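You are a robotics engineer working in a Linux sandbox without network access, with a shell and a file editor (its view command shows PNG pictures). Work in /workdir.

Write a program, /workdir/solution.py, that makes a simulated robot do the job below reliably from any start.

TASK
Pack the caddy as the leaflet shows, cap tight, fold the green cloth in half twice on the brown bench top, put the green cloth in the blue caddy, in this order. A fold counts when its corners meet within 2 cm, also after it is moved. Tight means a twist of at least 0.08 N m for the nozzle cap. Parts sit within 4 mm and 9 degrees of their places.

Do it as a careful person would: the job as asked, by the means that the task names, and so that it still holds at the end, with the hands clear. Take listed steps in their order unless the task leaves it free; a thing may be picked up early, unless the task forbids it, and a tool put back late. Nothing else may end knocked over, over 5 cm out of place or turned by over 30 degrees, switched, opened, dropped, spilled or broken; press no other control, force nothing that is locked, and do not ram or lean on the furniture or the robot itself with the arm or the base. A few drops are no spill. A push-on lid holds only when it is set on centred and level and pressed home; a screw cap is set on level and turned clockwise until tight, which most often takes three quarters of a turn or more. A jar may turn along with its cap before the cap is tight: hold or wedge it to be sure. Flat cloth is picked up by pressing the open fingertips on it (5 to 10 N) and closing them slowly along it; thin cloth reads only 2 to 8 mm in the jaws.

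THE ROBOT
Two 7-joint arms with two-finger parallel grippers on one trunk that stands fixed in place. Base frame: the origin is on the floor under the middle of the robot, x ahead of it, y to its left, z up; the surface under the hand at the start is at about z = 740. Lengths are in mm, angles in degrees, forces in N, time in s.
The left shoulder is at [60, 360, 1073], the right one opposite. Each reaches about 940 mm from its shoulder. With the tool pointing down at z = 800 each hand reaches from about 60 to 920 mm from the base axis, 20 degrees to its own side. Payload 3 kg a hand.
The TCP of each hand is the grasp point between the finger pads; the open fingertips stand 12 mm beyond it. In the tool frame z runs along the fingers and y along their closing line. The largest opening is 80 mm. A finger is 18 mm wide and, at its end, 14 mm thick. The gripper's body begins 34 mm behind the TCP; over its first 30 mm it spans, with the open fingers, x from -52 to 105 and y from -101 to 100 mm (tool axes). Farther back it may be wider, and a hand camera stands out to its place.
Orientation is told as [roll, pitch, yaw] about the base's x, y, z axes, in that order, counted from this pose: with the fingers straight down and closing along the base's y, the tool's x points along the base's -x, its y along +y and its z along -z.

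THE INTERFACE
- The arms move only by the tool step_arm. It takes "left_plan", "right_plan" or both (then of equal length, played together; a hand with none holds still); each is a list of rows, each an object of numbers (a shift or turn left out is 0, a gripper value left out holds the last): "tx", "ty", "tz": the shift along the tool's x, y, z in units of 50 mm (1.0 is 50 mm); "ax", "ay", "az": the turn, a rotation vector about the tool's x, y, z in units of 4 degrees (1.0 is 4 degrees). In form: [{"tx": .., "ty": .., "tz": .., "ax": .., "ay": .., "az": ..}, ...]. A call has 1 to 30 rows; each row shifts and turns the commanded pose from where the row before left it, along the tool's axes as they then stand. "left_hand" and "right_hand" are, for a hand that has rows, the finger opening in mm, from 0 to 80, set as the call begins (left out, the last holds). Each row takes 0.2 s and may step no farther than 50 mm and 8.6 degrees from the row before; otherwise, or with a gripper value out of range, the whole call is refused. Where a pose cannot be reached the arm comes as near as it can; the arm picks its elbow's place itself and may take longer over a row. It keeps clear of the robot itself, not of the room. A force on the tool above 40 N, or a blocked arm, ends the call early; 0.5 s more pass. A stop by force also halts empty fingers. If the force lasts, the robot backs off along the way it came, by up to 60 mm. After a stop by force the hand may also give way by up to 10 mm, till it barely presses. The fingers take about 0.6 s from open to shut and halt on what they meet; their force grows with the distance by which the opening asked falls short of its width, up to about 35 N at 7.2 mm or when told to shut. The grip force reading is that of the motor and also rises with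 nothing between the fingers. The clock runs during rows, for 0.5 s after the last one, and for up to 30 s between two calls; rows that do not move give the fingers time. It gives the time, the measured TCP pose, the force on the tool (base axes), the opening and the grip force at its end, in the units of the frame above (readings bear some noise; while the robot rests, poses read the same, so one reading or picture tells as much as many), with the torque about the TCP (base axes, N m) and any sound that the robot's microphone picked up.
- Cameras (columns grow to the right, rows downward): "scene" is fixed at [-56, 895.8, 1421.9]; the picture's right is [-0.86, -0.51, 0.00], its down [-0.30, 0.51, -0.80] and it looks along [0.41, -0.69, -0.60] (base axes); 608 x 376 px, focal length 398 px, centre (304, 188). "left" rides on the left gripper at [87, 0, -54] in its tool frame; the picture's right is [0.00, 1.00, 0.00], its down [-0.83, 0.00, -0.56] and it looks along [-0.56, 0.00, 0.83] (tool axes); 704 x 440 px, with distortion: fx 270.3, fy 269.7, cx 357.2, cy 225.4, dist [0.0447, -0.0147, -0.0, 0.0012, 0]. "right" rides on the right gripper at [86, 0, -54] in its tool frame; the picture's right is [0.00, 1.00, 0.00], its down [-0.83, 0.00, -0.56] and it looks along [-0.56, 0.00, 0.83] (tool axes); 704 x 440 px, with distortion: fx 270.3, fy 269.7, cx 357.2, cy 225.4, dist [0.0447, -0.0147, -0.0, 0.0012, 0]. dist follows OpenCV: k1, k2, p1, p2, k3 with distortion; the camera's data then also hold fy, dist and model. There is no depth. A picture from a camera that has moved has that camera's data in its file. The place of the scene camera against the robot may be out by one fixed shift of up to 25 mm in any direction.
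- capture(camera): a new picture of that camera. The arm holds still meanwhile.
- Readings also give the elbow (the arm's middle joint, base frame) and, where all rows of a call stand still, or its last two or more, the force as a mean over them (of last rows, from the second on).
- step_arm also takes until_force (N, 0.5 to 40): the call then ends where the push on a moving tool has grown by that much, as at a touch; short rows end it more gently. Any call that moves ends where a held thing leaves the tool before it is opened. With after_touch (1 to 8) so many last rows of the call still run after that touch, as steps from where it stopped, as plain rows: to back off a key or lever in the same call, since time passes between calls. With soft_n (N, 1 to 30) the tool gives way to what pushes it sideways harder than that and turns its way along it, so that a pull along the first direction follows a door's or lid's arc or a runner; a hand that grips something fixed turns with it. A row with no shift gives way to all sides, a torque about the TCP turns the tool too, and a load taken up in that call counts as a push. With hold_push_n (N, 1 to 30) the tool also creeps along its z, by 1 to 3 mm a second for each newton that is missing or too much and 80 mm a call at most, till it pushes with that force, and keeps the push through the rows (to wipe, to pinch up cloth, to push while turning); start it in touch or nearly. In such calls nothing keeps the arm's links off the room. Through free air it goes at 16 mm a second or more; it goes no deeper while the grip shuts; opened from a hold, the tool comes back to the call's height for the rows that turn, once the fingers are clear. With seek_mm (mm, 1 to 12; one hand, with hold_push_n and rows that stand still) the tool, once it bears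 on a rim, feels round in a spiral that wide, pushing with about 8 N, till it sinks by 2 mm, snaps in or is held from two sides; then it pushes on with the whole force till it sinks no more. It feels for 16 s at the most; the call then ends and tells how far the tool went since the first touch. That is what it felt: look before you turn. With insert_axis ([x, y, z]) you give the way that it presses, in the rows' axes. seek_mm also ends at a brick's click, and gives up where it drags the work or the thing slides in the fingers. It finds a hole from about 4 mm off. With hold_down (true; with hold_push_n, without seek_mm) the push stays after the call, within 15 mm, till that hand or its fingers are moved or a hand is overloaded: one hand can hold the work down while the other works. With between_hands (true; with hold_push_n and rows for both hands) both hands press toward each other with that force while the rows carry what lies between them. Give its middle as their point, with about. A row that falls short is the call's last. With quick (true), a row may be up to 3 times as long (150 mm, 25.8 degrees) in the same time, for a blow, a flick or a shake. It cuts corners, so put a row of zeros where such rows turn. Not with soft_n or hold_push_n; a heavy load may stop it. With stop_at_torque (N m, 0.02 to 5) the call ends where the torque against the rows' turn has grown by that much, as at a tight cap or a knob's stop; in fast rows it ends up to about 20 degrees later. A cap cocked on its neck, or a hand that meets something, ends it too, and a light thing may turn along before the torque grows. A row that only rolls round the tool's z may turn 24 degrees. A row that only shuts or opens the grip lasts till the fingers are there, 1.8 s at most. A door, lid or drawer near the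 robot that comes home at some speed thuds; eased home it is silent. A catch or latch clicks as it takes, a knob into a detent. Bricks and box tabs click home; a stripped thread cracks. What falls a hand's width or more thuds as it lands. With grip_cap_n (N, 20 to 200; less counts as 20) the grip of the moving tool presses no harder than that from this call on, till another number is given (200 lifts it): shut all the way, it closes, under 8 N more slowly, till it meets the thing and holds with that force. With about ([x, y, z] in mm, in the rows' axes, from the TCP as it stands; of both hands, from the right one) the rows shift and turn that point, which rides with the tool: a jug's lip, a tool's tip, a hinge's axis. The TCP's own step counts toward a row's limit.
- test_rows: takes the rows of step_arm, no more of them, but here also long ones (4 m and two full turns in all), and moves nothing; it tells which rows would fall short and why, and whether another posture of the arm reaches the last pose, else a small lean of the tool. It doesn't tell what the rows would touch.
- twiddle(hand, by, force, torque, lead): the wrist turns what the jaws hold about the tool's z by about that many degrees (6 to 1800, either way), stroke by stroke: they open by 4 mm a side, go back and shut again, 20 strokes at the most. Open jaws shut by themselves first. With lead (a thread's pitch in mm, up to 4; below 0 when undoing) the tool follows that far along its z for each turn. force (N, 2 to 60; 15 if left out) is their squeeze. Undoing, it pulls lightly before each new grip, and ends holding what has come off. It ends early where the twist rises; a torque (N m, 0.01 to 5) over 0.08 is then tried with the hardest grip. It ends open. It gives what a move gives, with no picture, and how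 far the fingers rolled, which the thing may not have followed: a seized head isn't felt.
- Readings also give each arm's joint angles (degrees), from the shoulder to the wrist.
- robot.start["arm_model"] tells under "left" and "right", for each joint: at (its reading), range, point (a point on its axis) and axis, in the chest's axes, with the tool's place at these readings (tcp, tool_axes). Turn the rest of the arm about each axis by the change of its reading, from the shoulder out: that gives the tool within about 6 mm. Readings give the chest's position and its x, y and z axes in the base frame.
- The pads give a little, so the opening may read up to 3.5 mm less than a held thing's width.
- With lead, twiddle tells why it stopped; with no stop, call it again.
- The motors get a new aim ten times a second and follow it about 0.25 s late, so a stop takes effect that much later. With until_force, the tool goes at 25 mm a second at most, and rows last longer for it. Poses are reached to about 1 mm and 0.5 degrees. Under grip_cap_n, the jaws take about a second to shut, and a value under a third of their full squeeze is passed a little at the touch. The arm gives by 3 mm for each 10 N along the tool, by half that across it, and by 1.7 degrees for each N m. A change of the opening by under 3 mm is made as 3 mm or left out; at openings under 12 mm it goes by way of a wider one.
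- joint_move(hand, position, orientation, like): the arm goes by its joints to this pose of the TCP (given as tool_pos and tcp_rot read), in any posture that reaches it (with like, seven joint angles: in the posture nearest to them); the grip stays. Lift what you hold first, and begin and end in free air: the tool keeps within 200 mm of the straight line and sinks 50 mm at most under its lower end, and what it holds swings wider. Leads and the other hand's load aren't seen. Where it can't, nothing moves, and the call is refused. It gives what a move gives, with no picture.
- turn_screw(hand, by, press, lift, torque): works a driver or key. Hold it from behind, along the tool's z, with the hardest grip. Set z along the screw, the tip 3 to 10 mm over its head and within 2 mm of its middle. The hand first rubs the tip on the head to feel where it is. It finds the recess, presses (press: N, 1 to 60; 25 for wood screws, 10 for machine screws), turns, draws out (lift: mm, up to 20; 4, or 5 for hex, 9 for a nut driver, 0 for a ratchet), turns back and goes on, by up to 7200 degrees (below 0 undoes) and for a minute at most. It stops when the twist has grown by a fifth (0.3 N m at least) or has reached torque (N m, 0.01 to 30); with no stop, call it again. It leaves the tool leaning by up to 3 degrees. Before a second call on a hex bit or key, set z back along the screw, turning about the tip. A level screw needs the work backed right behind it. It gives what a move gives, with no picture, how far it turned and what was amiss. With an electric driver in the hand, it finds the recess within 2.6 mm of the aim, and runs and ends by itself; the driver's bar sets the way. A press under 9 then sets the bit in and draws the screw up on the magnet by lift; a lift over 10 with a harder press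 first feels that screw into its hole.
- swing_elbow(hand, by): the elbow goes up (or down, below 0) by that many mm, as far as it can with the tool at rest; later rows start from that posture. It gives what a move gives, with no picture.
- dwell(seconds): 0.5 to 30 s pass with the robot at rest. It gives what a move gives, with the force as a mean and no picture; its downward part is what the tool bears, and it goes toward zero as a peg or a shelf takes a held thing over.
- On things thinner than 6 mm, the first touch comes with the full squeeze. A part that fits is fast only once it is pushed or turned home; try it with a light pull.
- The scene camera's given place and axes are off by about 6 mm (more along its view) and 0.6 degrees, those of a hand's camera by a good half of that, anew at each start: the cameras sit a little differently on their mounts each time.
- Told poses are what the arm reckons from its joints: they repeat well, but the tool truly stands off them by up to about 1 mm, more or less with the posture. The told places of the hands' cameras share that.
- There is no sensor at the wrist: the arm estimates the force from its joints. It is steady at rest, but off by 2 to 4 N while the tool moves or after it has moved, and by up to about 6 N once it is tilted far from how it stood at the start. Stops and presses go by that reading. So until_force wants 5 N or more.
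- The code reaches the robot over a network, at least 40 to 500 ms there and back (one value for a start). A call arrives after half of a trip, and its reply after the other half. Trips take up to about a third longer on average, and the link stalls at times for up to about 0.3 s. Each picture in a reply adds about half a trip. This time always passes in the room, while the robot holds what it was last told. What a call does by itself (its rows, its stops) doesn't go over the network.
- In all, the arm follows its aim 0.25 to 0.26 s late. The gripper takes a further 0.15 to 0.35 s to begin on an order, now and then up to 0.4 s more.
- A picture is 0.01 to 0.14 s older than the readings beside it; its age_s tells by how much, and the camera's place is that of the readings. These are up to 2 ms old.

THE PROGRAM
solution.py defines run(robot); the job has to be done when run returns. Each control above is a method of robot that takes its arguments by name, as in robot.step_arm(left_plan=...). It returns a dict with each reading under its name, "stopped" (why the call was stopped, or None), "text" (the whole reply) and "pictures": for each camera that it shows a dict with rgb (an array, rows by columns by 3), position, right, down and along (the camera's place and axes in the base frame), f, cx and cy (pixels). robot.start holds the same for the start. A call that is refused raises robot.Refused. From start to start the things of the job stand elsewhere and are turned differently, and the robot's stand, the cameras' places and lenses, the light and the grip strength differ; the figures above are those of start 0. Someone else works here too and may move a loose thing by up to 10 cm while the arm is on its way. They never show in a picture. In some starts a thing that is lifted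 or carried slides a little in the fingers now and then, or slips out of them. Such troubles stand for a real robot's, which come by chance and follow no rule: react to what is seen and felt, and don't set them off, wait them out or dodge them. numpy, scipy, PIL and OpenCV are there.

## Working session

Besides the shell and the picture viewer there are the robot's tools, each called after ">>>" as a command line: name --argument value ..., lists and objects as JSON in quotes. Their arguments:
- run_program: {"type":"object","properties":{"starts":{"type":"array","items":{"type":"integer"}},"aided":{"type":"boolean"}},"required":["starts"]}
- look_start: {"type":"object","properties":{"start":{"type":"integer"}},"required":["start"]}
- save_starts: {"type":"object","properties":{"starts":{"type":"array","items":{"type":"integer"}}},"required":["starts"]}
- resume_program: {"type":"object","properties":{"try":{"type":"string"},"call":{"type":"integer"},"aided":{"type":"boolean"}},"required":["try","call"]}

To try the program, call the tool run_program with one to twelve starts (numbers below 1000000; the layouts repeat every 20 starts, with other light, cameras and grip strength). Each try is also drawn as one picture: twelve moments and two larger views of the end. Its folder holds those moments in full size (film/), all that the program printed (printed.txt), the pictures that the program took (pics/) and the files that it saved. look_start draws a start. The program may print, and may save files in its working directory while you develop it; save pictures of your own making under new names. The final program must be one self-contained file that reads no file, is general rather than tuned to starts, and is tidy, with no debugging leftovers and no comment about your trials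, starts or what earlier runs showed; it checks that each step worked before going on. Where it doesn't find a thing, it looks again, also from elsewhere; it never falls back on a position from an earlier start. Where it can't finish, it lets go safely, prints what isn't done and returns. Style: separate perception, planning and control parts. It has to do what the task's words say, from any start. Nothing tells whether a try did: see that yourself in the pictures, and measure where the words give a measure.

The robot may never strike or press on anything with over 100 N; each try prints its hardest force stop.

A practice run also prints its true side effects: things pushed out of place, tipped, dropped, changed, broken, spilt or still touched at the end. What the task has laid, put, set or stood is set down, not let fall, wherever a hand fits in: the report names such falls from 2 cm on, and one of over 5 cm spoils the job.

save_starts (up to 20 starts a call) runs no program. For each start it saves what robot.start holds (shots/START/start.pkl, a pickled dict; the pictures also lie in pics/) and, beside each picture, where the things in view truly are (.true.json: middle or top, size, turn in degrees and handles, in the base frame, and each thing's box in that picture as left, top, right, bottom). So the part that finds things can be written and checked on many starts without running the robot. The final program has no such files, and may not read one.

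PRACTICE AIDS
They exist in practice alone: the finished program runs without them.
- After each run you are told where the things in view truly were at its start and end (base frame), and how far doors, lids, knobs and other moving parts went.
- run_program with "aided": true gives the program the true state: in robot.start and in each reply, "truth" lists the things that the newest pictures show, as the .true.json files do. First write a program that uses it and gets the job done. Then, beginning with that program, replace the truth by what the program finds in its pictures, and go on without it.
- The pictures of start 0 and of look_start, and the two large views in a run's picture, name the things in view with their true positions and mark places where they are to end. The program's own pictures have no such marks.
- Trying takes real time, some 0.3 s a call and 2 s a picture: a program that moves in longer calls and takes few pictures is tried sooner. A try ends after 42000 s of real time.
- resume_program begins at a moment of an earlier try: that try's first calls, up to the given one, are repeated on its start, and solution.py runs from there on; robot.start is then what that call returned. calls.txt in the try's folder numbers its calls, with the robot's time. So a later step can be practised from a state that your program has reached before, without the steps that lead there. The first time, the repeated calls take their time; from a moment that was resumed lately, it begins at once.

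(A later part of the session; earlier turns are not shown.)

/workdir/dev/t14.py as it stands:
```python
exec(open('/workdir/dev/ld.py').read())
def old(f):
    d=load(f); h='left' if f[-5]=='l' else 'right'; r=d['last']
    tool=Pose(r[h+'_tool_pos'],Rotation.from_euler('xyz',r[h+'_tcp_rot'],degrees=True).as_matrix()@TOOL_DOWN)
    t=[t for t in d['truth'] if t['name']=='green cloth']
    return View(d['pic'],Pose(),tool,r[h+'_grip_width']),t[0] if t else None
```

```bash
cd /workdir; cat src/d_planning.py
```

```text
# ======================================================================================
# Planning
# ======================================================================================

HANDS = ("right", "left")
WRIST = 207.0
CRUISE = 1050.0
BENCH_CLUTTER = 165.0
EASY_POSTURE, EASY_RANGE = vec(0, 20, 0, 110, 0, 75, -45), vec(60, 70, 65, 70, 130, 75, 150)

Route = namedtuple("Route", "cost way joints bones by_rows")


def stacked(ways, length=30, angle=8):
    """Ways of equally many poses, cut into equally many short steps: places, axes, and the poses' steps."""
    p = np.array([[pose.p for pose in way] for way in ways])
    R = np.array([[pose.R for pose in way] for way in ways])
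    places, axes, marks = [p[:, 0]], [R[:, 0]], [0]
    for k in range(1, p.shape[1]):
        shift = p[:, k] - p[:, k - 1]
        twist = Rotation.from_matrix(R[:, k - 1].transpose(0, 2, 1) @ R[:, k]).as_rotvec()
        count = int(max(norm(shift, axis=1).max() / length, np.degrees(norm(twist, axis=1).max()) / angle)) + 1
        for share in np.arange(1, count + 1) / count:
            places.append(p[:, k - 1] + shift * share)
            axes.append(R[:, k - 1] @ Rotation.from_rotvec(twist * share).as_matrix())
        marks.append(len(places) - 1)
    return np.array(places), np.array(axes), marks


class Arm:
    """An arm's kinematics, for many postures at a time."""

    def __init__(self, start, hand):
        model = start["arm_model"][hand]
        chest = Pose(start["chest position"], np.array(start["chest axes"]).T)
        self.at = np.array(model["at"])
        self.low, self.high = np.array(model["range"]).T
        self.points, self.axes = chest @ model["point"], unit(np.array(model["axis"])) @ chest.R.T
        self.tool = chest @ Pose(model["tcp"], np.array(model["tool_axes"]).T)
        self.shoulder = self.points[1]
        self.cross = np.array([np.cross(np.eye(3), axis) for axis in self.axes])

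    def chain(self, joints):
        """The tool's places and axes, and the joints' points and axes."""
        angle = np.radians(joints - self.at).T[..., None, None]
        turns = np.eye(3) + np.sin(angle) * self.cross[:, None] + (1 - np.cos(angle)) * (self.cross @ self.cross)[:, None]
        R, shift, points, axes = np.broadcast_to(np.eye(3), turns[0].shape), 0, [], []
        for point, axis, one in zip(self.points, self.axes, turns):
            points.append(R @ point + shift)
            axes.append(R @ axis)
            R = R @ one
            shift = points[-1] - R @ point
        return R @ self.tool.p + shift, R @ self.tool.R, np.stack(points, 1), np.stack(axes, 1)

    def correction(self, joints, p, R, free, damping=1e-4):
        """The least change of the free joints toward the poses, and how far off they are."""
        place, frame, points, axes = self.chain(joints)
        twist = np.cross(frame, R, axis=1).sum(2) / 2
        past = np.einsum("nij,nij->n", frame, R) < 1
        twist[past] = unit(twist[past] + 1e-6)
        error = np.hstack([(p - place) / 500, twist])
        slopes = np.concatenate([np.cross(axes, place[:, None] - points) / 500, axes], 2) * free[..., None]
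        pull = np.linalg.solve(slopes.transpose(0, 2, 1) @ slopes + damping * np.eye(6), error[..., None])
        return np.degrees((slopes @ pull)[..., 0]), np.abs(error).max(1)

    def postures(self, p, R):
        """Various postures that reach each of the poses, and the pose that each belongs to."""
        seeds = np.array([(-0.7 * swing, 25, swing, 125, roll, 50, 0)
                          for swing in (0, -20, 20, -40, 40, -65, 65) for roll in (0, 110, -110)], float)
        owner = np.repeat(np.arange(len(p)), len(seeds))
        p, R, joints = p[owner], R[owner], np.tile(seeds, (len(p), 1))
        joints[:, 0] += heading((p - WRIST * R[..., 2] - self.shoulder).T)
        joints[:, 6] = wrap(heading(np.einsum("nij,ni->jn", self.chain(joints)[1], R[..., 0])) + 45) - 45
        free = np.tile(np.arange(7) != 2, (len(p), 1))
        for _ in range(16):
            change, error = self.correction(joints, p, R, free, 5e-4)
            change *= 30 / np.maximum(np.abs(change).max(1, keepdims=True), 30)
            joints = np.clip(joints + change, self.low, self.high)
        good = error < 2e-3
        keep = np.unique(np.c_[owner, (joints / 8).round()][good], axis=0, return_index=True)[1]
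        return joints[good][keep], owner[good][keep]

    def bones(self, joints):
        """Points along the arm's middle line, from its foot to the hand."""
        place, frame, points, _ = self.chain(joints)
        knots = [points[:, 0] - UP * 300, points[:, 0], points[:, 3], points[:, 4]]
        line = [a + (b - a) * share for a, b in zip(knots, knots[1:]) for share in (0, 0.25, 0.5, 0.75)]
        return np.stack(line + [points[:, 4], place - frame[..., 2] * WRIST, place - frame[..., 2] * 140], 1)

    def follow(self, joints, places, axes):
        """How the joints go when rows lead the tool through the poses, and how awkward that is."""
        path, stuck, lost = [], 0, False
        for p, R in zip(places, axes):
            free = np.ones(joints.shape, bool)
            for _ in range(3):
                change, error = self.correction(joints, p, R, free)
                free &= (joints + change > self.low) & (joints + change < self.high)
                joints = np.clip(joints + change, self.low, self.high)
            camera = p + R @ vec(100, 0, -68) - self.shoulder
            lost = lost | (error > 6e-3) | (norm(camera[:, :2], axis=1) < 116)
            stuck = stuck + ~free.all(1)
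            path.append(joints)
        path = np.array(path)
        margin = np.minimum(np.minimum(path - self.low, self.high - path).min((0, 2)), 25)
        speed = np.abs(np.diff(path, axis=0, prepend=path[:1])).max((0, 2))
        elbow = self.chain(path[::3].reshape(-1, 7))[2][:, 3, 2].reshape(-1, len(joints)).min(0)
        twisted = np.maximum(np.abs(path - EASY_POSTURE) - EASY_RANGE, 0).sum(2).max(0)
        cost = (twisted / 4 + 2 * stuck + 2 * np.maximum(12 - margin, 0) + 0.2 * (25 - margin) + 0.7 * np.maximum(speed - 15, 0)
                + np.maximum(1200 - elbow, 0) / 15 + np.maximum(50 - path[..., 3].min(0), 0) / 2)
        return path, np.where(lost, np.inf, cost)

    def routes(self, ways, now, tool, by_rows_only=False):
        """For each way, the postures to go it in, best first; entered by rows from the present one, or by joints."""
        places, axes, marks = stacked(ways)
        lead = stacked([[tool, way[0]] for way in ways])
        path, entry = self.follow(np.tile(now, (len(ways), 1)), *lead[:2])
        joints, owner, entry = path[-1], np.arange(len(ways)), entry / 4
        if not by_rows_only:
            others, owners = self.postures(places[0], axes[0])
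            joints, owner = np.vstack([joints, others]), np.concatenate([owner, owners])
            entry = np.concatenate([entry, 2 + np.abs(others[:, 2]) / 30 + np.abs(others - now).max(1) / 100])
        path, cost = self.follow(joints, places[:, owner], axes[:, owner])
        cost, found = cost + entry, [[] for _ in ways]
        for k in np.argsort(cost)[:np.isfinite(cost).sum()]:
            if len(found[owner[k]]) < 8:
                bones = self.bones(path[marks, k])
                found[owner[k]].append(Route(cost[k], ways[owner[k]], joints[k], bones, k < len(ways)))
        return found

    def strain(self, pose):
        """A quick guess at how awkward a pose is for the arm."""
        reach = pose.back(WRIST).p - self.shoulder
        return max(380 - norm(reach), norm(reach) - 720, 0) / 10


class Obstacles:
    """Points on everything that the hand and arm must keep off."""

    def __init__(self, clouds, caddy):
        self.points, self.into_caddy = np.vstack(clouds), caddy.inverse()
        self.tree = cKDTree(self.points)

    def gap(self, shape, pose):
        """The room between a shape and the obstacles, counted up to 20 mm; a level top may be all but touched."""
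        gap, into = 20.0, pose.inverse()
        for solid in shape.solids:
            corners = pose @ solid.corners
            low, high = corners.min(0) - gap, corners.max(0) + gap
            near = self.points[self.points[:, 2] > low[2] + (gap - 0.7) * (solid.colour == "pad")]
            near = near[((near > low) & (near < high)).all(1)]
            x, y, z = (self.into_caddy @ corners).T
            height = (z - FLOOR * ((np.abs(x) < 125) & (np.abs(y) < 142))).min()
            gap = min(gap, height + 7 if height > 0.3 else -1, solid.distance(into @ near).min(initial=gap))
            if gap < 0:
                break
        return gap

    def arm_gap(self, bones):
        points = bones[:, 8:14].reshape(-1, 3)
        return min(self.tree.query(points)[0].min(), points[:, 2].min() - BENCH) - 65


def crowding(gap):
    return np.inf if gap < 2 else max(11 - gap, 0) ** 2 / 8


Stance = namedtuple("Stance", "cost frame tool opening")
Transfer = namedtuple("Transfer", "cost grasp pick place route")

STAND_OFF = 70
DEAD_END = 120


def by_cost(options):
    return sorted(options, key=lambda option: option.cost)


def hub(pose):
    """Free air from which to begin a way."""
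    wrist = pose.back(WRIST).p
    return pose.at_height(CRUISE) + X * (np.clip(wrist[0], 450, 580) - wrist[0])


def aloft(tool, load=None):
    """The tool raised till it, and the points of its load, clear all that stands on the bench."""
    points = hand_shape(80).corners if load is None else np.vstack([hand_shape(80).corners, load])
    return tool + UP * max(BENCH + BENCH_CLUTTER - (tool @ points)[:, 2].min(), 0)


def way_in(tool):
    return [aloft(tool.back(STAND_OFF)), tool.back(STAND_OFF), tool]


def way_out(tool):
    return [tool.back(45), aloft(tool.back(45)), hub(tool.back(45))]


def load_of(part, grasp):
    return grasp.pose.inverse() @ part.shape.corners


def makeshift_grasps(part, rest):
    """Any grasps, from above, in which the pads meet the resting part on opposite sides."""
    points, found = rest @ part.shape.points, []
    top = points[:, 2].max()
    heights = {max(top - depth, BENCH + 13.5) for depth in (15, 8, -3, -6)}
    for yaw, tilt, side, z in itertools.product(range(0, 360, 10), (0, 15, -15, 30, -30), (0, 4, -4), heights):
        tool = Pose(rest @ part.heart, tool_axes(yaw, tilt)).at_height(z) @ Pose(X * side)
        x, y, depth = (tool.inverse() @ points).T
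        pad, core = (np.abs(x) < 9) & (depth < 12), (np.abs(x) < 7) & (depth < 10.5)
        if core.sum() < 10 or np.ptp(y[pad]) > min(np.ptp(y[core]) + 1.2, 66):
            continue
        low, high = y[core].min(), y[core].max()
        first, second = (np.c_[x, depth][core & (np.abs(y - end) < 0.8)] for end in (low, high))
        if norm(first[:, None] - second, axis=2).min() < 0.35 * (high - low):
            cost = 3 + abs(side) / 2 + max(z + 15 - top, 0) / 4
            found.append(Grasp(rest.inverse() @ tool @ Pose(Y * (low + high) / 2), high - low, cost, True))
    return found


class PartPlanner:
    """Finds how one arm can take a part from one place to another."""

    def __init__(self, arm, joints, tool, obstacles, part, failed=()):
        self.arm, self.joints, self.tool, self.obstacles, self.part = arm, joints, tool, obstacles, part
        self.failed = failed

    def stance(self, frame, grasp, slacks):
        """The hand at a grasp of the part in this frame, opened by the best of the slacks; None without room."""
        tool = frame @ grasp.pose
        if abs(tool.R[2, 1]) > (0.4 if grasp.makeshift else 0.1) or tool.R[2, 2] > 0.1 or self.arm.strain(tool) > 20:
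            return None
        best, lean = None, np.degrees(np.arccos(min(-tool.R[2, 2], 1)))
        shunned = sum(len(tool.steps_to(pose, 25, 25)) == 1 for pose in self.failed)
        for k, slack in enumerate(slacks):
            opening, gap = round(grasp.width + slack), 20
            for pose in (tool, tool.back(22), tool.back(45), tool + UP * 28):
                gap = min(gap, self.obstacles.gap(hand_shape(opening), pose)) if gap >= 2 else gap
            cost = self.arm.strain(tool) + lean / 12 + crowding(gap) + 3 * k + 12 * shunned
            if cost < (best.cost if best else np.inf):
                best = Stance(cost, frame, tool, opening)
            if gap > 7:
                break
        return best

    def stances(self, frame, twins, grasps, slacks):
        """By grasp, the stances in which the hand has room."""
        found = {grasp: [stance for twin in twins if (stance := self.stance(frame @ twin, grasp, slacks))]
                 for grasp in grasps}
        return {grasp: stances for grasp, stances in found.items() if stances}

    def picks(self, rest, grasps=None):
        return self.stances(rest, self.part.twins, self.part.grasps if grasps is None else grasps, (18, 8))

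    def places(self, goal, grasps=None):
        return self.stances(goal, self.part.twins, self.part.grasps if grasps is None else grasps, (9,))

    def makeshift_picks(self, rest):
        picks = self.stances(rest, [Pose()], makeshift_grasps(self.part, rest), (14, 7))
        return dict(sorted(picks.items(), key=lambda item: item[0].cost + item[1][0].cost)[:12])

    @staticmethod
    def pairs(picks, places):
        found = []
        for grasp in places:
            for pick, place in itertools.product(picks.get(grasp, ()), places[grasp]):
                swing = norm(rotation_vector(pick.tool.R.T @ place.tool.R))
                found.append(Transfer(grasp.cost + pick.cost + place.cost + swing / 60, grasp, pick, place, None))
        return by_cost(found)

    def way(self, transfer):
        pick, place, load = transfer.pick.tool, transfer.place.tool, load_of(self.part, transfer.grasp)
        before = way_in(pick)
        return [hub(before[0])] + before + [aloft(pick, load), aloft(place, load), place] + way_out(place)

    def routed(self, transfers, batch=40, batches=5):
        """Those of the transfers that the arm can do, best first."""
        found = []
        for first in range(0, min(len(transfers), batch * batches), batch):
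            some = transfers[first:first + batch]
            for transfer, routes in zip(some, self.arm.routes([self.way(t) for t in some], self.joints, self.tool)):
                route = next((route for route in routes if self.obstacles.arm_gap(route.bones) > 0), None)
                if route:
                    found.append(transfer._replace(cost=transfer.cost + route.cost, route=route))
            if found and min(transfer.cost for transfer in found) < some[-1].cost + 10:
                break
        return by_cost(found)

    def rests_at(self, spot):
        """The ways in which the part can lie at a spot with room all round."""
        stops = [Pose(spot, turn(UP, yaw)) @ rest for rest in self.part.rests for yaw in self.part.yaws(rest, 30)]
        return [stop for stop in stops if self.obstacles.gap(self.part.shape, stop + UP * 4) > 7]

    def direct(self, rest, goal):
        picks = self.picks(rest)
        return self.routed(self.pairs(picks, self.places(goal, picks)))

    def aside(self, rest, spots, goal):
        """Transfers to a free spot from where the part is best taken anew for its goal; their costs count both."""
        picks, places = self.picks(rest), self.places(goal)
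        cramped = min((stance.cost for stances in picks.values() for stance in stances), default=np.inf) > 7
        makeshifts = self.makeshift_picks(rest) if cramped else {}
        options, found = [], []
        for spot in spots:
            for stop in self.rests_at(spot):
                firsts = self.pairs(picks, self.places(stop, picks))[:4]
                twin = max(self.part.twins, key=lambda twin: (stop @ twin).R[2] @ rest.R[2])
                if (stop @ twin).R[2] @ rest.R[2] > 0.7:
                    firsts += self.pairs(makeshifts, self.stances(stop, [twin], makeshifts, (9,)))[:2]
                if firsts:
                    onward = self.pairs(self.picks(stop, places), places)
                    options.append((by_cost(firsts)[0].cost + (onward[0].cost if onward else DEAD_END), firsts, onward))
            if sum(guess < 35 for guess, _, _ in options) > 8:
                break
        for guess, firsts, onward in sorted(options, key=lambda option: option[0])[:30]:
            if len(found) > 3 and found[0].cost < guess + 8:
                break
            firsts = self.routed(firsts)
            onward = self.routed(onward, batches=1) if firsts else []
            extra = onward[0].cost if onward else DEAD_END
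            found = by_cost(found + [first._replace(cost=first.cost + extra) for first in firsts])
        return found


def viewpoint(arm, eye, yaw, target):
    """The tool pose that puts the hand's camera as near to the eye as is comfortable, with the target in sight."""
    eye = np.array(eye, float)
    for _ in range(4):
        slant = np.degrees(np.arctan2((target - eye) @ direction(yaw), eye[2] - target[2]))
        tool = Pose(eye, tool_axes(yaw, np.clip(slant - 25, -34, 25))) @ Pose(-CAMERA)
        reach = flat(tool.back(WRIST).p - arm.shoulder)
        shift = unit(reach) * (np.clip(norm(reach), 350, 660) - norm(reach))
        eye += shift
    return tool + shift
```

```bash
cd /workdir; cat src/f_packing.py; cat dev/log.py
```

```text
# ======================================================================================
# The job: packing
# ======================================================================================

HAND = "right"
TIGHT = 0.14
OVERVIEWS = ((500, -150), (400, -50), (620, -250), (550, 50), (450, -350))
SURVEY = (((-110, -170, 320), 0, (-50, -170, 20)), ((-20, 20, 320), -45, (60, -120, 20)),
          ((170, -170, 330), 90, (170, -170, 20)), ((20, -380, 300), 80, (50, -200, 20)))
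SECOND_SURVEY = (((-80, 120, 340), 0, (0, 120, 0)), ((150, 60, 340), 45, (200, 100, 0)),
                 ((-60, -330, 320), 0, (30, -330, 0)), ((200, -330, 330), 90, (230, -280, 0)))
SPOTS = ((0, 0), (55, 0), (-55, 0), (0, 45), (0, -45))
CORNER_SPOTS = ((85, 70), (-85, 70), (0, 75), (85, 0), (-85, 0))
SOCKET_DEPTH = INSERT_TOP - FLOOR
PECKS = [(0, 0)] + sorted(itertools.product(np.arange(-4, 5) * 1.6, (0, 1.4, -1.4)), key=lambda p: np.hypot(p[0], 3 * p[1]))


class Packer:
    """Puts the parts into the caddy in the leaflet's order, and screws the cap tight."""

    def __init__(self, body, scene):
        self.body, self.scene = body, scene
        self.held, self.tight, self.failed = None, False, []

    def undone(self):
        return [name for name in PARTS if not self.scene.seated(name) or (name == "cap" and not self.tight)]

    def overview(self):
        for x, y in OVERVIEWS:
            view = self.body.look_from(HAND, vec(x, y, 1230), 0, vec(x - 70, y, BENCH))
            caddy, quality = find_caddy(view)
            if quality > 0.6:
                return view, caddy
        raise Trouble("the caddy is not to be seen")

    def survey(self):
        """Looks at the caddy and the bench beside it from several sides, and finds what stands there."""
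        body, scene = self.body, self.scene
        body.grip([HAND], 80, rest=0)
        view, caddy = self.overview()
        views = [view]
        for stations in (SURVEY, SECOND_SURVEY):
            views += [body.look_from(HAND, caddy.p + eye, yaw, caddy.p + target) for eye, yaw, target in stations]
            mount, seen, quality = calibrate(views, caddy, scene.bodies("caddy", "leaflet"))
            if quality < 0.45:
                raise Trouble("the caddy is not where it was")
            body.mounts[HAND], scene.poses["caddy"] = mount, seen
            finder = Finder(scene, [view.mounted(body.mounts[HAND]) for view in views])
            finder.fixture("rack")
            missing = [name for name in ("leaflet", *PARTS)
                       if not (finder.part if name in PARTS else finder.fixture)(name)]
            if not missing:
                scene.clutter = finder.clutter()
                self.tight &= scene.seated("cap")
                return
        raise Trouble(f"the {missing[0]} is not to be seen")

    def planner(self, name, *without):
        body, obstacles = self.body, Obstacles(self.scene.clouds(name, *without), self.scene.poses["caddy"])
        return PartPlanner(body.arms[HAND], body.joints(HAND), body.aim[HAND], obstacles, PARTS[name], self.failed)

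    def spots(self, offsets):
        return [self.scene.poses["caddy"] @ (COMPARTMENT + (x, y, 0)) for x, y in offsets]

    def sight(self, name, frame):
        """The part's frame as the hand's camera sees it now; it must be about where it was."""
        scene, part = self.scene, PARTS[name]
        scene.poses[name], view = frame, self.body.look(HAND)
        seen, quality = best_fit(scene.refit(name, view, reaches=reaches) for reaches in ((4, 3, 2), (10, 6, 3, 2)))
        if quality < 0.5:
            others = [scene.refit(name, view, shift, (8, 5, 3, 2)) for shift in grid((-10, 11), (-10, 11), 5)]
            seen, quality = best_fit([(seen, quality)] + [(pose, merit - 0.1) for pose, merit in others])
        if quality < 0.35 or norm(seen @ part.middle - frame @ part.middle) > 12:
            raise Trouble(f"the {name} is not where it was")
        scene.poses[name] = seen
        return seen

    def take(self, name, transfers):
        """Picks the part up by the best transfer that the arm enters, and gives that transfer."""
        body = self.body
        if not transfers:
            raise Trouble(f"the hand finds no way to take the {name}")
        transfer = transfers[body.enter_any(HAND, [transfer.route for transfer in transfers])]
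        grasp, pick = transfer.grasp, transfer.pick
        body.go(HAND, *way_in(pick.tool)[:2], opening=pick.opening, length=30)
        frame = self.sight(name, pick.frame)
        self.failed.append(pick.tool)
        touched = body.go(HAND, (frame @ grasp.pose).back(35), length=6, until_force=12)
        if not touched:
            frame = self.sight(name, frame)
            tool = body.exactly(HAND, frame @ grasp.pose)
            touched = body.go(HAND, tool.back(28), tool, length=6, until_force=12)
        if touched:
            raise Trouble(f"the hand met something on its way to the {name}")
        body.grip([HAND], 0, rest=3)
        if not grasp.width - 6 < body.opening(HAND) < grasp.width + 3:
            body.grip([HAND], pick.opening)
            raise Trouble(f"the fingers did not close on the {name}")
        del self.scene.poses[name]
        self.held = name, pick._replace(frame=frame), grasp
        body.go(HAND, tool + UP * 30, length=8)
        body.go(HAND, aloft(tool, load_of(PARTS[name], grasp)), length=25)
        self.failed.pop()
        return transfer

    def watch_grasp(self, earlier):
        """Sees how the held part sits in the fingers; gives the picture and the grasp."""
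        view, (name, origin, grasp) = self.body.look(HAND), self.held
        if self.body.opening(HAND) < grasp.width / 2:
            raise Slipped(f"the {name} has left the fingers")
        grasp = refine_grasp(view, PARTS[name], grasp, earlier)
        self.held = name, origin, grasp
        return view.among([(PARTS[name].shape, view.tool @ grasp.pose.inverse())]), grasp

    def bring(self, place):
        """Carries the held part over a place; gives a picture from there and the grasp."""
        start, (name, _, grasp) = self.body.aim[HAND], self.held
        self.body.go(HAND, aloft(place.tool, load_of(PARTS[name], grasp)) + UP * 10, length=35)
        return self.watch_grasp(start)

    def follow_caddy(self, view):
        """Sights the caddy, if enough of it is in the picture; it must be about where it was."""
        if match_edges(view.among(self.scene.bodies("caddy")), CADDY, self.scene.poses["caddy"], 2).weights.sum() > 120:
            seen, quality = self.scene.refit("caddy", view)
            if quality < 0.45:
                raise Trouble("the caddy is not where it was")
            self.scene.shift_caddy(seen)

    def let_go(self, name, frame, opening):
        """Leaves the part in this frame and takes the hand away; gives a picture taken on the way."""
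        body = self.body
        body.grip([HAND], opening)
        self.held, self.scene.poses[name], tool = None, frame, body.aim[HAND]
        if name == "cap" and self.cap_on_neck():
            # The ribbed cap can cling to a pad; rocking the open hand sheds it.
            body.go(HAND, tool @ Pose(R=turn(Y, 28 if tool.R[2, 0] < 0.25 else -28)), tool, angle=5)
        out = way_out(tool)
        body.go(HAND, out[0], length=12)
        view = body.look(HAND)
        body.withdraw(HAND, *out[1:])
        return view

    def set_down(self, place, in_caddy=False):
        view, grasp = self.bring(place)
        if in_caddy:
            self.follow_caddy(view)
        tool = place.frame @ grasp.pose
        self.body.go(HAND, tool + UP * 30, length=25)
        self.body.go(HAND, tool + UP * 5, length=4, until_force=6)
        self.body.go(HAND, tool + UP * -1, length=1.5, until_force=6)
        self.let_go(self.held[0], place.frame, place.opening)

    def set_aside(self, name, transfers):
        self.set_down(self.take(name, transfers).place, in_caddy=True)

    def aim_at(self, name, place, height):
        """Holds the part at this height over its seat, and gives its frame and the tool's pose at the seat."""
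        twin = self.scene.seat(name).inverse() @ place.frame
        view, grasp = self.bring(place)
        self.follow_caddy(view)
        self.body.go(HAND, self.scene.seat(name) @ twin @ grasp.pose + UP * height, length=25)
        view, grasp = self.watch_grasp(view.tool)
        self.follow_caddy(view)
        return self.scene.seat(name) @ twin, self.scene.seat(name) @ twin @ grasp.pose

    def push_in(self, tool, depth):
        """Lowers the held part into a hole of this depth; where it meets the rim, it feels for the hole."""
        body = self.body
        body.go(HAND, body.exactly(HAND, tool + UP * (depth + 5)), length=8)
        centre, closing = body.exactly(HAND, tool), tool.R[:, 1]
        for k, (across, along) in enumerate(PECKS):
            aim = centre + np.cross(closing, UP) * across + closing * along
            if k:
                body.go(HAND, body.aim[HAND].at_height(aim.p[2] + depth + 4), aim + UP * (depth + 4), length=6)
            touched = body.go(HAND, aim + UP * (depth + 3), aim + UP * (depth - 8), length=1.5, until_force=6)
            if touched and k == 0:
                body.call("step_arm", [HAND], **{HAND + "_plan": [{}] * 3}, hold_push_n=8, seek_mm=4,
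                          insert_axis=(tool.R.T @ -UP).tolist())
                aim = body.aim[HAND].at_height(aim.p[2])
            if body.pose(HAND).p[2] - tool.p[2] < depth - 6:
                if body.pose(HAND).p[2] - tool.p[2] > 1.5:
                    body.go(HAND, aim + UP * 0.3, length=2.5, until_force=8)
                if body.pose(HAND).p[2] - tool.p[2] < depth - 10:
                    return
        raise Trouble(f"the {self.held[0]} does not go in")

    def insert(self, name, transfers):
        place = self.take(name, transfers).place
        frame, tool = self.aim_at(name, place, SOCKET_DEPTH + 26)
        self.push_in(tool, SOCKET_DEPTH)
        self.check_seat(name, self.let_go(name, frame, place.opening))

    def check_seat(self, name, view):
        if self.scene.refit(name, view, spread=(1, 1, 0.7, 1, 1, 2))[1] < 0.4:
            raise Trouble(f"the {name} does not show in its seat")

    def cap_on_neck(self):
        return norm(self.scene.poses["cap"].p - self.scene.seat("cap").p) < CAP_LOOSE + 4

    def set_on(self, name, transfers):
        """Sets the cap on the bottle's neck."""
        body, place, neck = self.body, self.take(name, transfers).place, BOTTLE.height - CAP_SEAT
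        frame, tool = self.aim_at(name, place, neck + 15)
        body.go(HAND, body.exactly(HAND, tool + UP * (neck + 4)), length=6)
        if not body.go(HAND, body.exactly(HAND, tool + UP * -2), length=1.2, until_force=5):
            raise Trouble("the cap did not meet the bottle")
        self.check_seat(name, self.let_go(name, frame + UP * CAP_LOOSE, place.opening))

    def tighten(self):
        """Takes the cap from above, and turns it till it is tight and down on the neck."""
        body, scene = self.body, self.scene
        tool = Pose(scene.poses["cap"].p + UP * 15, tool_axes(0))
        body.reach(HAND, hub(tool))
        body.go(HAND, tool.back(STAND_OFF), opening=44, length=30)
        cap = self.sight("cap", scene.poses["cap"])
        tool = body.exactly(HAND, tool + flat(cap.p - tool.p))
        if body.go(HAND, tool.back(35), tool, length=6, until_force=12):
            raise Trouble("the hand met something on its way to the cap")
        body.call("twiddle", [HAND], hand=HAND, by=1040, force=15, torque=TIGHT, lead=3)
        self.tight = "rose to the torque" in body.reading["text"]
        self.check_seat("cap", self.let_go("cap", scene.seat("cap"), 46))

    def boxed_in(self, name, *without):
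        planner, rest = self.planner(name, *without), self.scene.poses[name]
        return not planner.picks(rest) and not planner.makeshift_picks(rest)

    def bottle_would_bar_cap(self):
        scene, bottle = self.scene, self.scene.poses["bottle"]
        scene.poses["bottle"] = scene.seat("bottle")
        barred = self.boxed_in("cap")
        scene.poses["bottle"] = bottle
        return barred

    def make_room(self, name):
        """Sets aside a loose part that stands in the way of the hand."""
        scene, loose = self.scene, [other for other in self.undone() if other != name]
        blockers = [other for other in loose if not self.boxed_in(name, other)]
        for pair in itertools.combinations(loose, 2):
            blockers = blockers or (() if self.boxed_in(name, *pair) else pair)
        for other in blockers:
            transfers = self.planner(other).aside(scene.poses[other], self.spots(CORNER_SPOTS), scene.seat(other))
            if transfers:
                return self.set_aside(other, transfers)
        raise Trouble(f"the hand finds no way to take the {name}")

    def step(self, name):
        """Does the next thing that is needed to get the part into its seat."""
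        if name == "cap" and self.cap_on_neck():
            return self.tighten()
        early = name == "bottle" and self.bottle_would_bar_cap()
        name = "cap" if early else name
        if self.boxed_in(name):
            return self.make_room(name)
        planner, rest, goal = self.planner(name), self.scene.poses[name], self.scene.seat(name)
        transfers = [] if early else planner.direct(rest, goal)
        if not transfers or transfers[0].cost > 30:
            others = planner.aside(rest, self.spots(SPOTS), goal)
            if others and (not transfers or others[0].cost + 15 < transfers[0].cost):
                return self.set_aside(name, others)
        (self.set_on if name == "cap" else self.insert)(name, transfers)

    def recover(self, trouble):
        """Puts back what is still held, and takes the hand into free air."""
        body = self.body
        if self.held and not isinstance(trouble, Slipped) and body.opening(HAND) > 2:
            with contextlib.suppress(Trouble):
                name, origin, grasp = self.held
                body.withdraw(HAND, aloft(body.aim[HAND], load_of(PARTS[name], grasp)))
                if self.scene.freedom(name, origin.frame) is SLOTTED:
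                    tool = origin.frame @ self.bring(origin)[1].pose
                    body.go(HAND, tool + UP * 50, length=25)
                    self.push_in(tool, RACK_TOP - RACK_FLOOR)
                    self.let_go(name, origin.frame, origin.opening)
                else:
                    self.set_down(origin)
        if self.held:
            self.held = None
            body.grip([HAND], min(body.opening(HAND) + 12, 80))
        if aloft(body.aim[HAND]).p[2] > body.aim[HAND].p[2]:
            body.withdraw(HAND, *way_out(body.aim[HAND]))

    def run(self):
        """True once a survey shows every part in its seat."""
        self.body.park("left")
        for _ in range(8):
            try:
                self.survey()
                if not self.undone():
                    return True
                for _ in range(14):
                    if self.undone():
                        self.step(self.undone()[0])
            except Trouble as trouble:
                print("Packing:", trouble)
                with contextlib.suppress(Trouble):
                    self.recover(trouble)
        return False


# ---------------- dev: logging
import os,re,time,pickle,builtins,traceback,sys
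np.set_printoptions(precision=1,suppress=True,linewidth=220)
_log=open('log.txt','a',buffering=1); T0=time.time()
def log(*a): builtins.print(*a,file=_log)
def start_no():
    m=re.search(r'start(\d+)',os.getcwd()); return int(m.group(1)) if m else -1
def where(): return '>'.join(f.name for f in traceback.extract_stack() if f.filename==__file__ and f.name not in ('where','run','wrapped','call','move','go','__call__','<lambda>','traced','_run'))
def ps(T): return '%s/%s'%(np.round(T.p,1),np.round([heading(T.R[:,0]) if T.R[2,2]>.7 else heading(T.R[:,2]),np.degrees(np.arccos(np.clip(T.R[2,2],-1,1)))],1)) if T is not None else 'None'
class Spy:
    def __init__(s,r): s.r=r; s.start=dict(r.start); s.start.setdefault('arm_model',pickle.load(open('/workdir/shots/0/start.pkl','rb'))['arm_model']); s.Refused=r.Refused; s.n=0; s.k=0; s.last=r.start; s.truth=r.start.get('truth'); globals()['SPY']=s
    def __getattr__(s,name):
        def wrapped(**kw):
            try: r=getattr(s.r,name)(**kw)
            except s.r.Refused as e: log('   REFUSED',name,e); raise
            s.n+=1; s.truth=r.get('truth',s.truth)
            if name=='capture':
                cam=kw['camera']; pic=dict(r['pictures'][cam]); pic['rgb']=cv2.imencode('.png',pic['rgb'])[1]
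                pickle.dump(dict(pic=pic,cam=cam,where=where(),truth=s.truth,name=globals().get('NOW'),reading={k:v for k,v in s.last.items() if k not in('pictures','truth')},mount=[(m.p,m.R) for m in [BODY.mounts.get(cam,Pose())]][0],scene={k:(v.p,v.R) for k,v in SCENE.poses.items()}),open('v%03d.pkl'%s.k,'wb'))
                log('   #%d pic v%03d'%(s.n,s.k),where()); s.k+=1; return r
            s.last=r; hs=[h for h in HANDS if h+'_plan' in kw or kw.get('hand')==h]
            ex=[l for l in r['text'].split('\n') if l and not re.match(r'(left_|right_|time|chest|left joints|right joints|stops so far|stopped: None)',l)]
            log('   #%d %s t%.0f(%d)'%(s.n,name[:5],r['time'],time.time()-T0),where().split('>')[-1],{k:v for k,v in kw.items() if k in('until_force','hold_push_n','seek_mm')} or '',*['%s %s %s F%s w%s q%s'%(h[0],r[h+'_tool_pos'],r[h+'_tcp_rot'],r[h+'_ft_force'],r[h+'_grip_width'],np.round(r[h+'_joint angles']).astype(int).tolist()) for h in hs],ex or '')
            return r
        return wrapped
def trace(owner,name,show=None,before=None):
    f=owner[name] if isinstance(owner,dict) else getattr(owner,name)
    def traced(*a,**k):
        if before: before(*a,**k)
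        t=time.process_time()
        try: r=f(*a,**k)
        except Exception as e: log('!!',name,type(e).__name__,e); raise
        if show: log(name,show(r,*a,**k),'[%.1fs]'%(time.process_time()-t))
        return r
    if isinstance(owner,dict): owner[name]=traced
    else: setattr(owner,name,traced)
TN={'bottle':'square bottle','cap':'nozzle cap','brush':'round brush','pencil':'flat pencil','first pad':'clamp pad','second pad':'clamp pad','caddy':'blue caddy','leaflet':'leaflet'}
def tru(name,pose):
    if not SPY.truth or name not in TN or pose is None: return ''
    c=pose@(PARTS[name].middle if name in PARTS else UP*21); ts=[t for t in SPY.truth if t['name']==TN[name] and 'centre' in t]
    if not ts: return 'unseen'
    t=min(ts,key=lambda t:norm(c-t['centre'])); return 'err %s true %s yaw %s tilt %s'%(c-t['centre'],t['centre'],t['yaw'],t['tilt'])
dd=lambda T:'(%d,%d)'%(wrap(heading(T.R[:,1])-90),round(np.degrees(np.arctan2(-T.R[2,0],-T.R[2,2]))))
def show_plan(r,*a,**k): return 'NONE' if not r else 'n%d c%.0f w%.0f/%d %s %s rows %s'%(len(r),r[0].cost,r[0].grasp.width,r[0].pick.opening,dd(r[0].pick.tool),dd(r[0].place.tool),r[0].route.by_rows)
G=globals()
trace(PartPlanner,'direct',show_plan); trace(PartPlanner,'aside',show_plan)
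trace(Scene,'refit',lambda r,s,n,*a,**k:'%s %s q%.2f %s'%(n,ps(r[0]),r[1],tru(n,r[0])))
trace(G,'refine_grasp',lambda r,v,p,g,e:'d %s %s'%((r.pose.inverse()@g.pose).p,tru(NOW,v.tool@r.pose.inverse())))
trace(G,'calibrate',lambda r,*a:'%s %s %s q%.2f'%(r[0].p,np.round(rotation_vector(r[0].R),2).tolist(),ps(r[1]),r[2]))
trace(Packer,'take',None,lambda s,n,t:(G.update(NOW=n),log('== TAKE',n)))
trace(Finder,'enter',lambda r,s,n,p,q,least=0:'%s %s q%.2f %s'%(n,ps(p),q,tru(n,p) if n in PARTS else ''))
trace(Packer,'recover',None,lambda s,t:log('== RECOVER',t))
trace(Body,'__init__',None,lambda s,r:G.update(BODY=s)); trace(Scene,'__init__',None,lambda s:G.update(SCENE=s))
_run=run
def run(robot):
    try: _run(Spy(robot))
    except Exception: log(traceback.format_exc()); builtins.print('CRASH',traceback.format_exc()[-200:])
def restore(run,k,body,scene):
    d=pickle.load(open('/workdir/runs/%s/v%03d.pkl'%(run,k),'rb')); body.mounts[d['cam']]=Pose(*d['mount']); scene.poses.update({n:Pose(*v) for n,v in d['scene'].items()})
def truths(*names): log('TRUTH',[(t['name'],t.get('centre'),t.get('yaw'),t.get('tilt')) for t in SPY.truth or [] if any(n in t['name'] for n in names)])
```

```bash
cd /workdir; cat dev/e27.py; wc -l dev/lib*.py dev/kin.py; cat /tmp/a.py
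```

```text
SH={'left':P(60,360,0),'right':P(60,-360,0)}
def enter(b,h,way,q=None):
    if q is None:
        r=b.arm[h].best_posture(way) or b.arm[h].best_posture(way[:1]); q=r[0][1]; print('plan',h,round(r[0][0],1),q.round().astype(int),'->',r[0][2][1][-1].round().astype(int))
    p,R=way[0]
    for k in range(3):
        try: b.last=b.r.joint_move(hand=h,position=p.tolist(),orientation=rpy(R).tolist(),like=q.tolist()); break
        except b.r.Refused as e:
            print('REFUSED',e)
            if k==2: raise SystemExit
            c,Q,_,_=b.arm[h].chain(q*.6+.4*np.array(b.last[h+'_joint angles'])); c[2]=max(c[2],950)
            try: b.last=b.r.joint_move(hand=h,position=c.tolist(),orientation=rpy(Q).tolist(),like=(q*.6+.4*np.array(b.last[h+'_joint angles'])).tolist())
            except b.r.Refused as e: print('REFUSED mid',e)
    b.cmd[h]=b.pose(h); b.show(h,b.cmd[h][0]-p)
def park(b,h): enter(b,h,[(P(480,560,1000) if h=='left' else P(480,-120,1000),tool(0))])
def spin(b,s,e,T,y0,over=0):
    h='left' if min(np.linalg.norm(flat(v)-SH['left']) for v in (s,e))>=400 else 'right'
    o='left' if h=='right' else 'right'
    if b.cmd[o][0][2]<990: park(b,o)
    mid=ang(s-SH[h])+(-45 if h=='left' else 45); y0=(y0+T/2-mid+90)%180-90+mid-T/2
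    m=P(min(max(s[0],e[0]),e[0]+55),e[1],0); To=T+np.sign(T)*over; n=int(abs(T)//15+1)
    way=lambda z:[(P(*(s+(m-s)*k/n)[:2],z),tool(y0+To*k/n)) for k in range(1,n+1)]+[(P(e[0],e[1],z),tool(y0+T))]
    enter(b,h,[(P(s[0],s[1],820),tool(y0)),(P(s[0],s[1],764),tool(y0))]+way(756))
    b.move({h:[(P(s[0],s[1],764),tool(y0))]},grip=78)
    touch(b,[h]); z=b.cmd[h][0][2]
    b.move({h:[b.cmd[h]]*2+way(z)},step=14,hold_push_n=6)
    b.shift([h],UP*130); return h
PSI={'left':81,'right':81}; YW=[30]
def edge_way(edge,y,h,z=747):
    psi=81 if h=="left" or edge>320 else 82.5 if edge>270 else 86; R=edge_pose(psi*SG[h],20,SG[h]); x=edge-18-2*(psi-81)
    return [(P(x,y-SG[h]*66,842),R),(P(x,y-SG[h]*62,z),R),(P(x,y,z),R)]
def fold_way(p0,R,h,pull,L):
    R1=tool(-90*SG[h],-45); R3=turn([0,1,0],-10)@R1
    return [(p0+[dx-pull,-SG[h]*3*k,dz],turn(UP,YW[0]*y*(h=='right'))@slerp(R,R1,k)) for dx,dz,k,y in [(0,82,0,0),(35,88,.3,.7),(95,95,1,1),(L*.45,115,1,.8),(L-110,55,1,.2),(L-50,18,1,0)]]+[(p0+[L-pull,0,18],R3),(p0+[L-50-pull,0,130],R3)]
def carry_way(p0,R,h,cx,y2):
    R1=tool(-90*SG[h],-45); R2=tool(-90*SG[h],-32 if h=='right' else -45)
    return [(p0+[dx,-SG[h]*3*k,dz],turn(UP,YW[0]*y*(h=='right'))@slerp(R,R1,k)) for dx,dz,k,y in [(0,82,0,0),(35,90,.3,.7),(100,130,1,1),(160,245,1,.8)]]+[(P(cx+x,y2,z),R2) for x,z in [(95,997),(108,951),(85,926),(25,860),(-30,802),(-55,778),(-95,778),(-100,810),(-40,900)]]
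def choose(b,cx,cy,kind,W,L=0):
    best=None
    for yl in range(int(max(cy+230+W,250)),int(cy+560),15):
        for pull in ((0,35,70) if kind=='fold' and cx>500 else (0,)):
            w={h:edge_way(cx-175,yl-22 if h=='left' else yl-W+22,h) for h in H}
            c=pull*.05+best_pair(b.arm,{h:w[h]+(fold_way(*w[h][-1],h,pull,L) if kind=='fold' else carry_way(*w[h][-1],h,cx,cy+47-SG[h]*61)) for h in H})[0]
            if best is None or c<best[0]: best=c,yl,pull
        if yl>best[1]+45 and best[0]<900: break
    print('CHOOSE',kind,best); return best[1:]
def clamp3(b,r,l,edge,tag,rest,z=747,deep=22):
    w={h:edge_way(edge,c[1]+SG[h]*deep,h,z) for h,c in (('right',r),('left',l))}
    c,q,g=best_pair(b.arm,{h:w[h]+rest(*w[h][-1],h) for h in H}); print('pair',c,q,g)
    if q is None: c,q,g=best_pair(b.arm,w); print('pair',c,q,g)
    for h in ('right','left'): enter(b,h,w[h],q[h])
    b.move({h:[w[h][1]] for h in H},grip=80,step=16)
    b.move({h:[w[h][2]] for h in H},step=20); see(b,tag+'0',H); b.grip(H,0,n=4)
    print('CLAMP',[b.last[h+'_grip_width'] for h in H]); see(b,tag+'1',H)
    if min(b.last[h+'_grip_width'] for h in H)<1: raise SystemExit
    return {h:rest(*w[h][-1],h) for h in H}
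def fold1_ways(pts,R,u,mid,head,out,L):
    """pts: pinch points; u: direction right->left; crease ends at mid along head"""
    W=np.linalg.norm(pts['left']-pts['right']); T=turn(UP,head-ang(u)); ax=np.cross(UP,out); w={}
    for h in H:
        e=mid-SG[h]*dirv(head)*W/2-out*10; s=e-out*(L-5)
        w[h]=[(pts[h]+UP*z,R[h]) for z in (850,762,740+L+25)]+[(s+out*d+UP*(740+z),turn(ax,t)@T@R[h]) for d,z,t in [(-25,L+22,0),(15,L-8,0),(L*.5+5,L*.5+8,4),(L-32,47,8),(L-5,25,8)]]+[(e+out*5+UP*875,T@R[h])]
    return w
def plan_fold1(b,c,cx,cy,B):
    A_,B_,C_,D_=map(flat,c); o=(A_+B_+C_+D_)/4; best=None
    u=(C_+D_-A_-B_)/2 if B else (A_+D_-B_-C_)/2; hw=np.linalg.norm(u)/2-20; u=unit(u); pts={h:o-SG[h]*u*hw for h in H}; th=ang(u)
    if B:
        for tr in (-18,0,25):
            for tl in (0,25):
                for xc in {max(cx+35,500),max(cx+35,480)}:
                    w=fold1_ways(pts,{'right':tool(th+180,-tr),'left':tool(th,-tl)},u,P(xc,cy+365,0),0,P(0,1,0),162); r=best_pair(b.arm,w); k=r[0]+(abs(tr)+tl)*.1
                    if best is None or k<best[0]: best=k,r[1],w,(tr,tl,xc,r[2])
    else:
        for tr in (0,18):
            for xa in (max(590,cx+50),570):
                w=fold1_ways(pts,{'right':tool(th,-tr),'left':tool(th)},u,P(xa,cy+360,0),90,P(1,0,0),202); r=best_pair(b.arm,w); k=r[0]+tr*.2+(xa==570)*5
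                if best is None or k<best[0]: best=k,r[1],w,(tr,xa,r[2])
    print('PLAN1',round(best[0]),best[1],best[3]); return best[1:3]
def run(robot):
    b=Bot(robot); adopt(b); n=start_no()//20; b.arm={h:Arm(robot.start,h) for h in H}
    cx,cy=LAY[start_no()%20]; edge=cx-175; OV=29+3*(edge<270); B=n%2==0; W,L=(160,400) if B else (200,320); v=n//2
    own=lambda: np.array(find(b.last['truth'],'green cloth')[0]['own_corners'])
    near=lambda g: unroll(outline(b)[np.argmin(np.linalg.norm(flat(outline(b))-g,axis=1))],edge)
    if STAGE<2:
        q,w=plan_fold1(b,cloth(robot.start),cx,cy,B)
        for h in H: enter(b,h,w[h],q[h])
        b.move({h:[w[h][1]] for h in H},grip=50); touch(b,H); b.grip(H,0,n=4,hold_push_n=8); print('PINCH',[b.last[h+'_grip_width'] for h in H])
        for k in range(2):
            bad=[h for h in H if b.last[h+'_grip_width']<1]
            if bad: b.shift(bad,UP*12); b.grip(bad,60,n=2); touch(b,bad); b.grip(bad,0,n=4,hold_push_n=8); print('PINCH again',[b.last[h+'_grip_width'] for h in H])
        b.move({h:w[h][2:4] for h in H},step=30,rest=2); b.move({h:w[h][4:8] for h in H},step=20); b.grip(H,60,n=2)
        b.move({h:[(b.cmd[h][0]+UP*30,b.cmd[h][1]),w[h][8]] for h in H})
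        c=see(b,'a2',H); print('FOLD1',*((c[1]-c[0],c[2]-c[3]) if B else (c[1]-c[2],c[0]-c[3])))
    yl,pull=choose(b,cx,cy,'fold',W,L)
    side=-1 if B or v%2 else 1
    if STAGE<3:
        A_,B_,C_,D_=map(flat,own()); u=unit(C_+D_-A_-B_ if B else A_+D_-B_-C_); s=(A_+B_+C_+D_)/4+np.cross(u,UP)*(-80 if B else 100)
        if B: h=spin(b,s-u*30,P(edge-OV+170,yl-80,0),-ang(u),ang(u),0)
        else: h=spin(b,s,P(edge-OV+160,yl-100,0),(0 if side>0 else 180)-ang(u),ang(u),5)
        see(b,'b',[h])
    if STAGE<4:
        c=own(); i=np.argsort(c[:,0]); K=unroll(c[i[:2]].mean(0),edge); E=near(K-[0,side*(W-2),0]); print('EDGE',K-[edge,0,0],E-[edge,0,0],yl,flat(c[i[2:]].mean(0))-K,'droop',c[i[:2],2])
        hk='left' if side>0 else 'right'
        w=clamp3(b,*([E,K][::side]),edge,'c',lambda p,R,h:fold_way(p,R,h,pull,L)); hem=b.cmd[hk][0][0]-own()[i[:2],0].mean(); ins=SG[hk]*(b.cmd[hk][0][1]-own()[i[:2],1].mean()); print('hem',hem,'ins',ins)
        b.move({h:w[h][:5] for h in H},step=22); Wh=b.cmd['left'][0][1]-b.cmd['right'][0][1]; back=hem+[24,18,30][v%3]
        for k in range(2):
            see(b,'d%d'%k,[hk]); K2=flat(own()[i[2:]].mean(0)); E2=near(K2-[0,side*(W-2),0]); u=unit(K2-E2)*side; inw=np.cross(u,UP); th=ang(u)-90; print('far',K2,E2)
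            if abs(th)>8: u=P(0,1,0); inw=P(1,0,0); th=0
            R1={h:tool(-90*SG[h]+th,-45) for h in H}
            b.move({h:[(K2-side*u*(ins-3+Wh*(h!=hk))-inw*(back+8*(k==0))+UP*(770 if k==0 else 765),R1[h])] for h in H},step=18,rest=1)
        see(b,'d2',[hk]); b.grip(H,18,n=2); state(b,'open'); R3={h:turn(u,-10)@R1[h] for h in H}
        b.move({h:[(b.cmd[h][0]+inw*50,R3[h]),(b.cmd[h][0]+inw*50+UP*30,R3[h]),(b.cmd[h][0]+UP*130,R3[h])] for h in H},step=15)
        c=see(b,'d3',[hk]); print('FOLD2',spread(c),(c-c[i[2]])[i].round().tolist())
    if spread(own())>32: return
    yl,pull=choose(b,cx,cy,'carry',160)
    if STAGE<5:
        K=flat(own().mean(0))
        if B: E=near(K+[0,158,0]); u=unit(E-K); s=(K+E)/2-np.cross(u,UP)*100; T=270-ang(u)
        else: N=near(K-[160,0,0]); u=unit(K-N); s=(K+N)/2+np.cross(u,UP)*100*side; T=90*side-ang(u)
        h=spin(b,s,P(edge-OV+100,yl-80,0),T,ang(u),3); see(b,'e',[h])
    sd=1 if B else side
    K=unroll(own().mean(0),edge); E=near(K-[0,158*sd,0]); print('EDGE',E-[edge,0,0],K-[edge,0,0],'spread',spread(own()),'droop',own()[:,2])
    w=clamp3(b,*([E,K][::sd]),edge,'f',lambda p,R,h:carry_way(p,R,h,cx,cy+47-SG[h]*(abs(K-E)[1]-38)/2),z=749); print('spread',spread(own()))
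    b.move({h:w[h][:5] for h in H},step=24,rest=2); see(b,'g0',['scene','left'])
    b.move({h:w[h][5:10] for h in H},step=20,rest=1)
    see(b,'g1',['left']); b.grip(['right'],18,n=2); b.grip(['left'],18,n=2)
    b.move({h:w[h][10:] for h in H},step=15)
    c=see(b,'g2',['left']); print('FINAL',spread(c),(c-[cx,cy+35,0]).tolist())
   63 dev/lib0.py
   89 dev/lib1.py
   96 dev/lib2.py
   42 dev/lib3.py
   67 dev/kin.py
  357 total
exec(open('/workdir/dev/t14.py').read())
LAY=[(420,-60),(570,-110),(570,-110),(520,-110),(470,-160),(520,-160),(520,-60),(470,-210),(520,-110),(520,-210),(570,-210),(570,-210),(470,-110),(570,-160),(620,-160),(570,-60),(470,-110),(520,-210),(470,-110),(520,-160)]
ims=[]
def test(tag,v,t,n,bench=False):
    cx,cy=LAY[n%20]; t0=time.time(); T=TopView([v]); o,cut=T.cloth_outline()
    if not len(o): print(tag,'none'); return
    c=Cloth(o,X,T.eye,Bench(cx-175,0)); own=np.array(t['own_corners'])*[1,1,0]
    e=[(p-own[norm(own-p,axis=1).argmin()])[:2].round().astype(int).tolist() for p in c.corners.values() if norm(own-p,axis=1).min()<25]
    b=''
    if bench:
        try: b=np.array(T.bench(Pose((cx,cy,740))))-(cx-175,cy+645)
        except Trouble as x: b=x
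    print(tag,'cut',cut.sum(),c.size.round(),round(c.fullness,2),e,b,'%.1fs'%(time.time()-t0))
    im=cv2.cvtColor(np.uint8(T.brightness),cv2.COLOR_GRAY2BGR); q=np.int32(o-T.ORIGIN); im[q[:,0],q[:,1]]=(0,0,255)
    for p in c.corners.values(): cv2.circle(im,tuple(np.int32(p-T.ORIGIN)[1::-1].tolist()),3,(0,255,0),-1)
    lo=np.maximum(q.min(0)-25,0); hi=q.max(0)+25; ims.append(im[lo[0]:hi[0],lo[1]:hi[1]])
for f in sorted(glob.glob('runs/036_start*/v00[78].pkl'))[:8]:
    d=rec(f); t=[t for t in d['truth'] if t['name']=='green cloth']
    if t: test(f[5:],d['view'],t[0],int(f[14:17]),True)
for f in sorted(glob.glob('runs/032_start*/[e][lr].pkl')+glob.glob('runs/032_start*/b[lr].pkl')+glob.glob('runs/032_start*/d1[lr].pkl')+glob.glob('runs/032_start*/g2l.pkl'))[:16]:
    v,t=old(f); test(f[5:],v,t,int(f.split('/')[1][9:]))
sheet(ims,8,(200,260))
```

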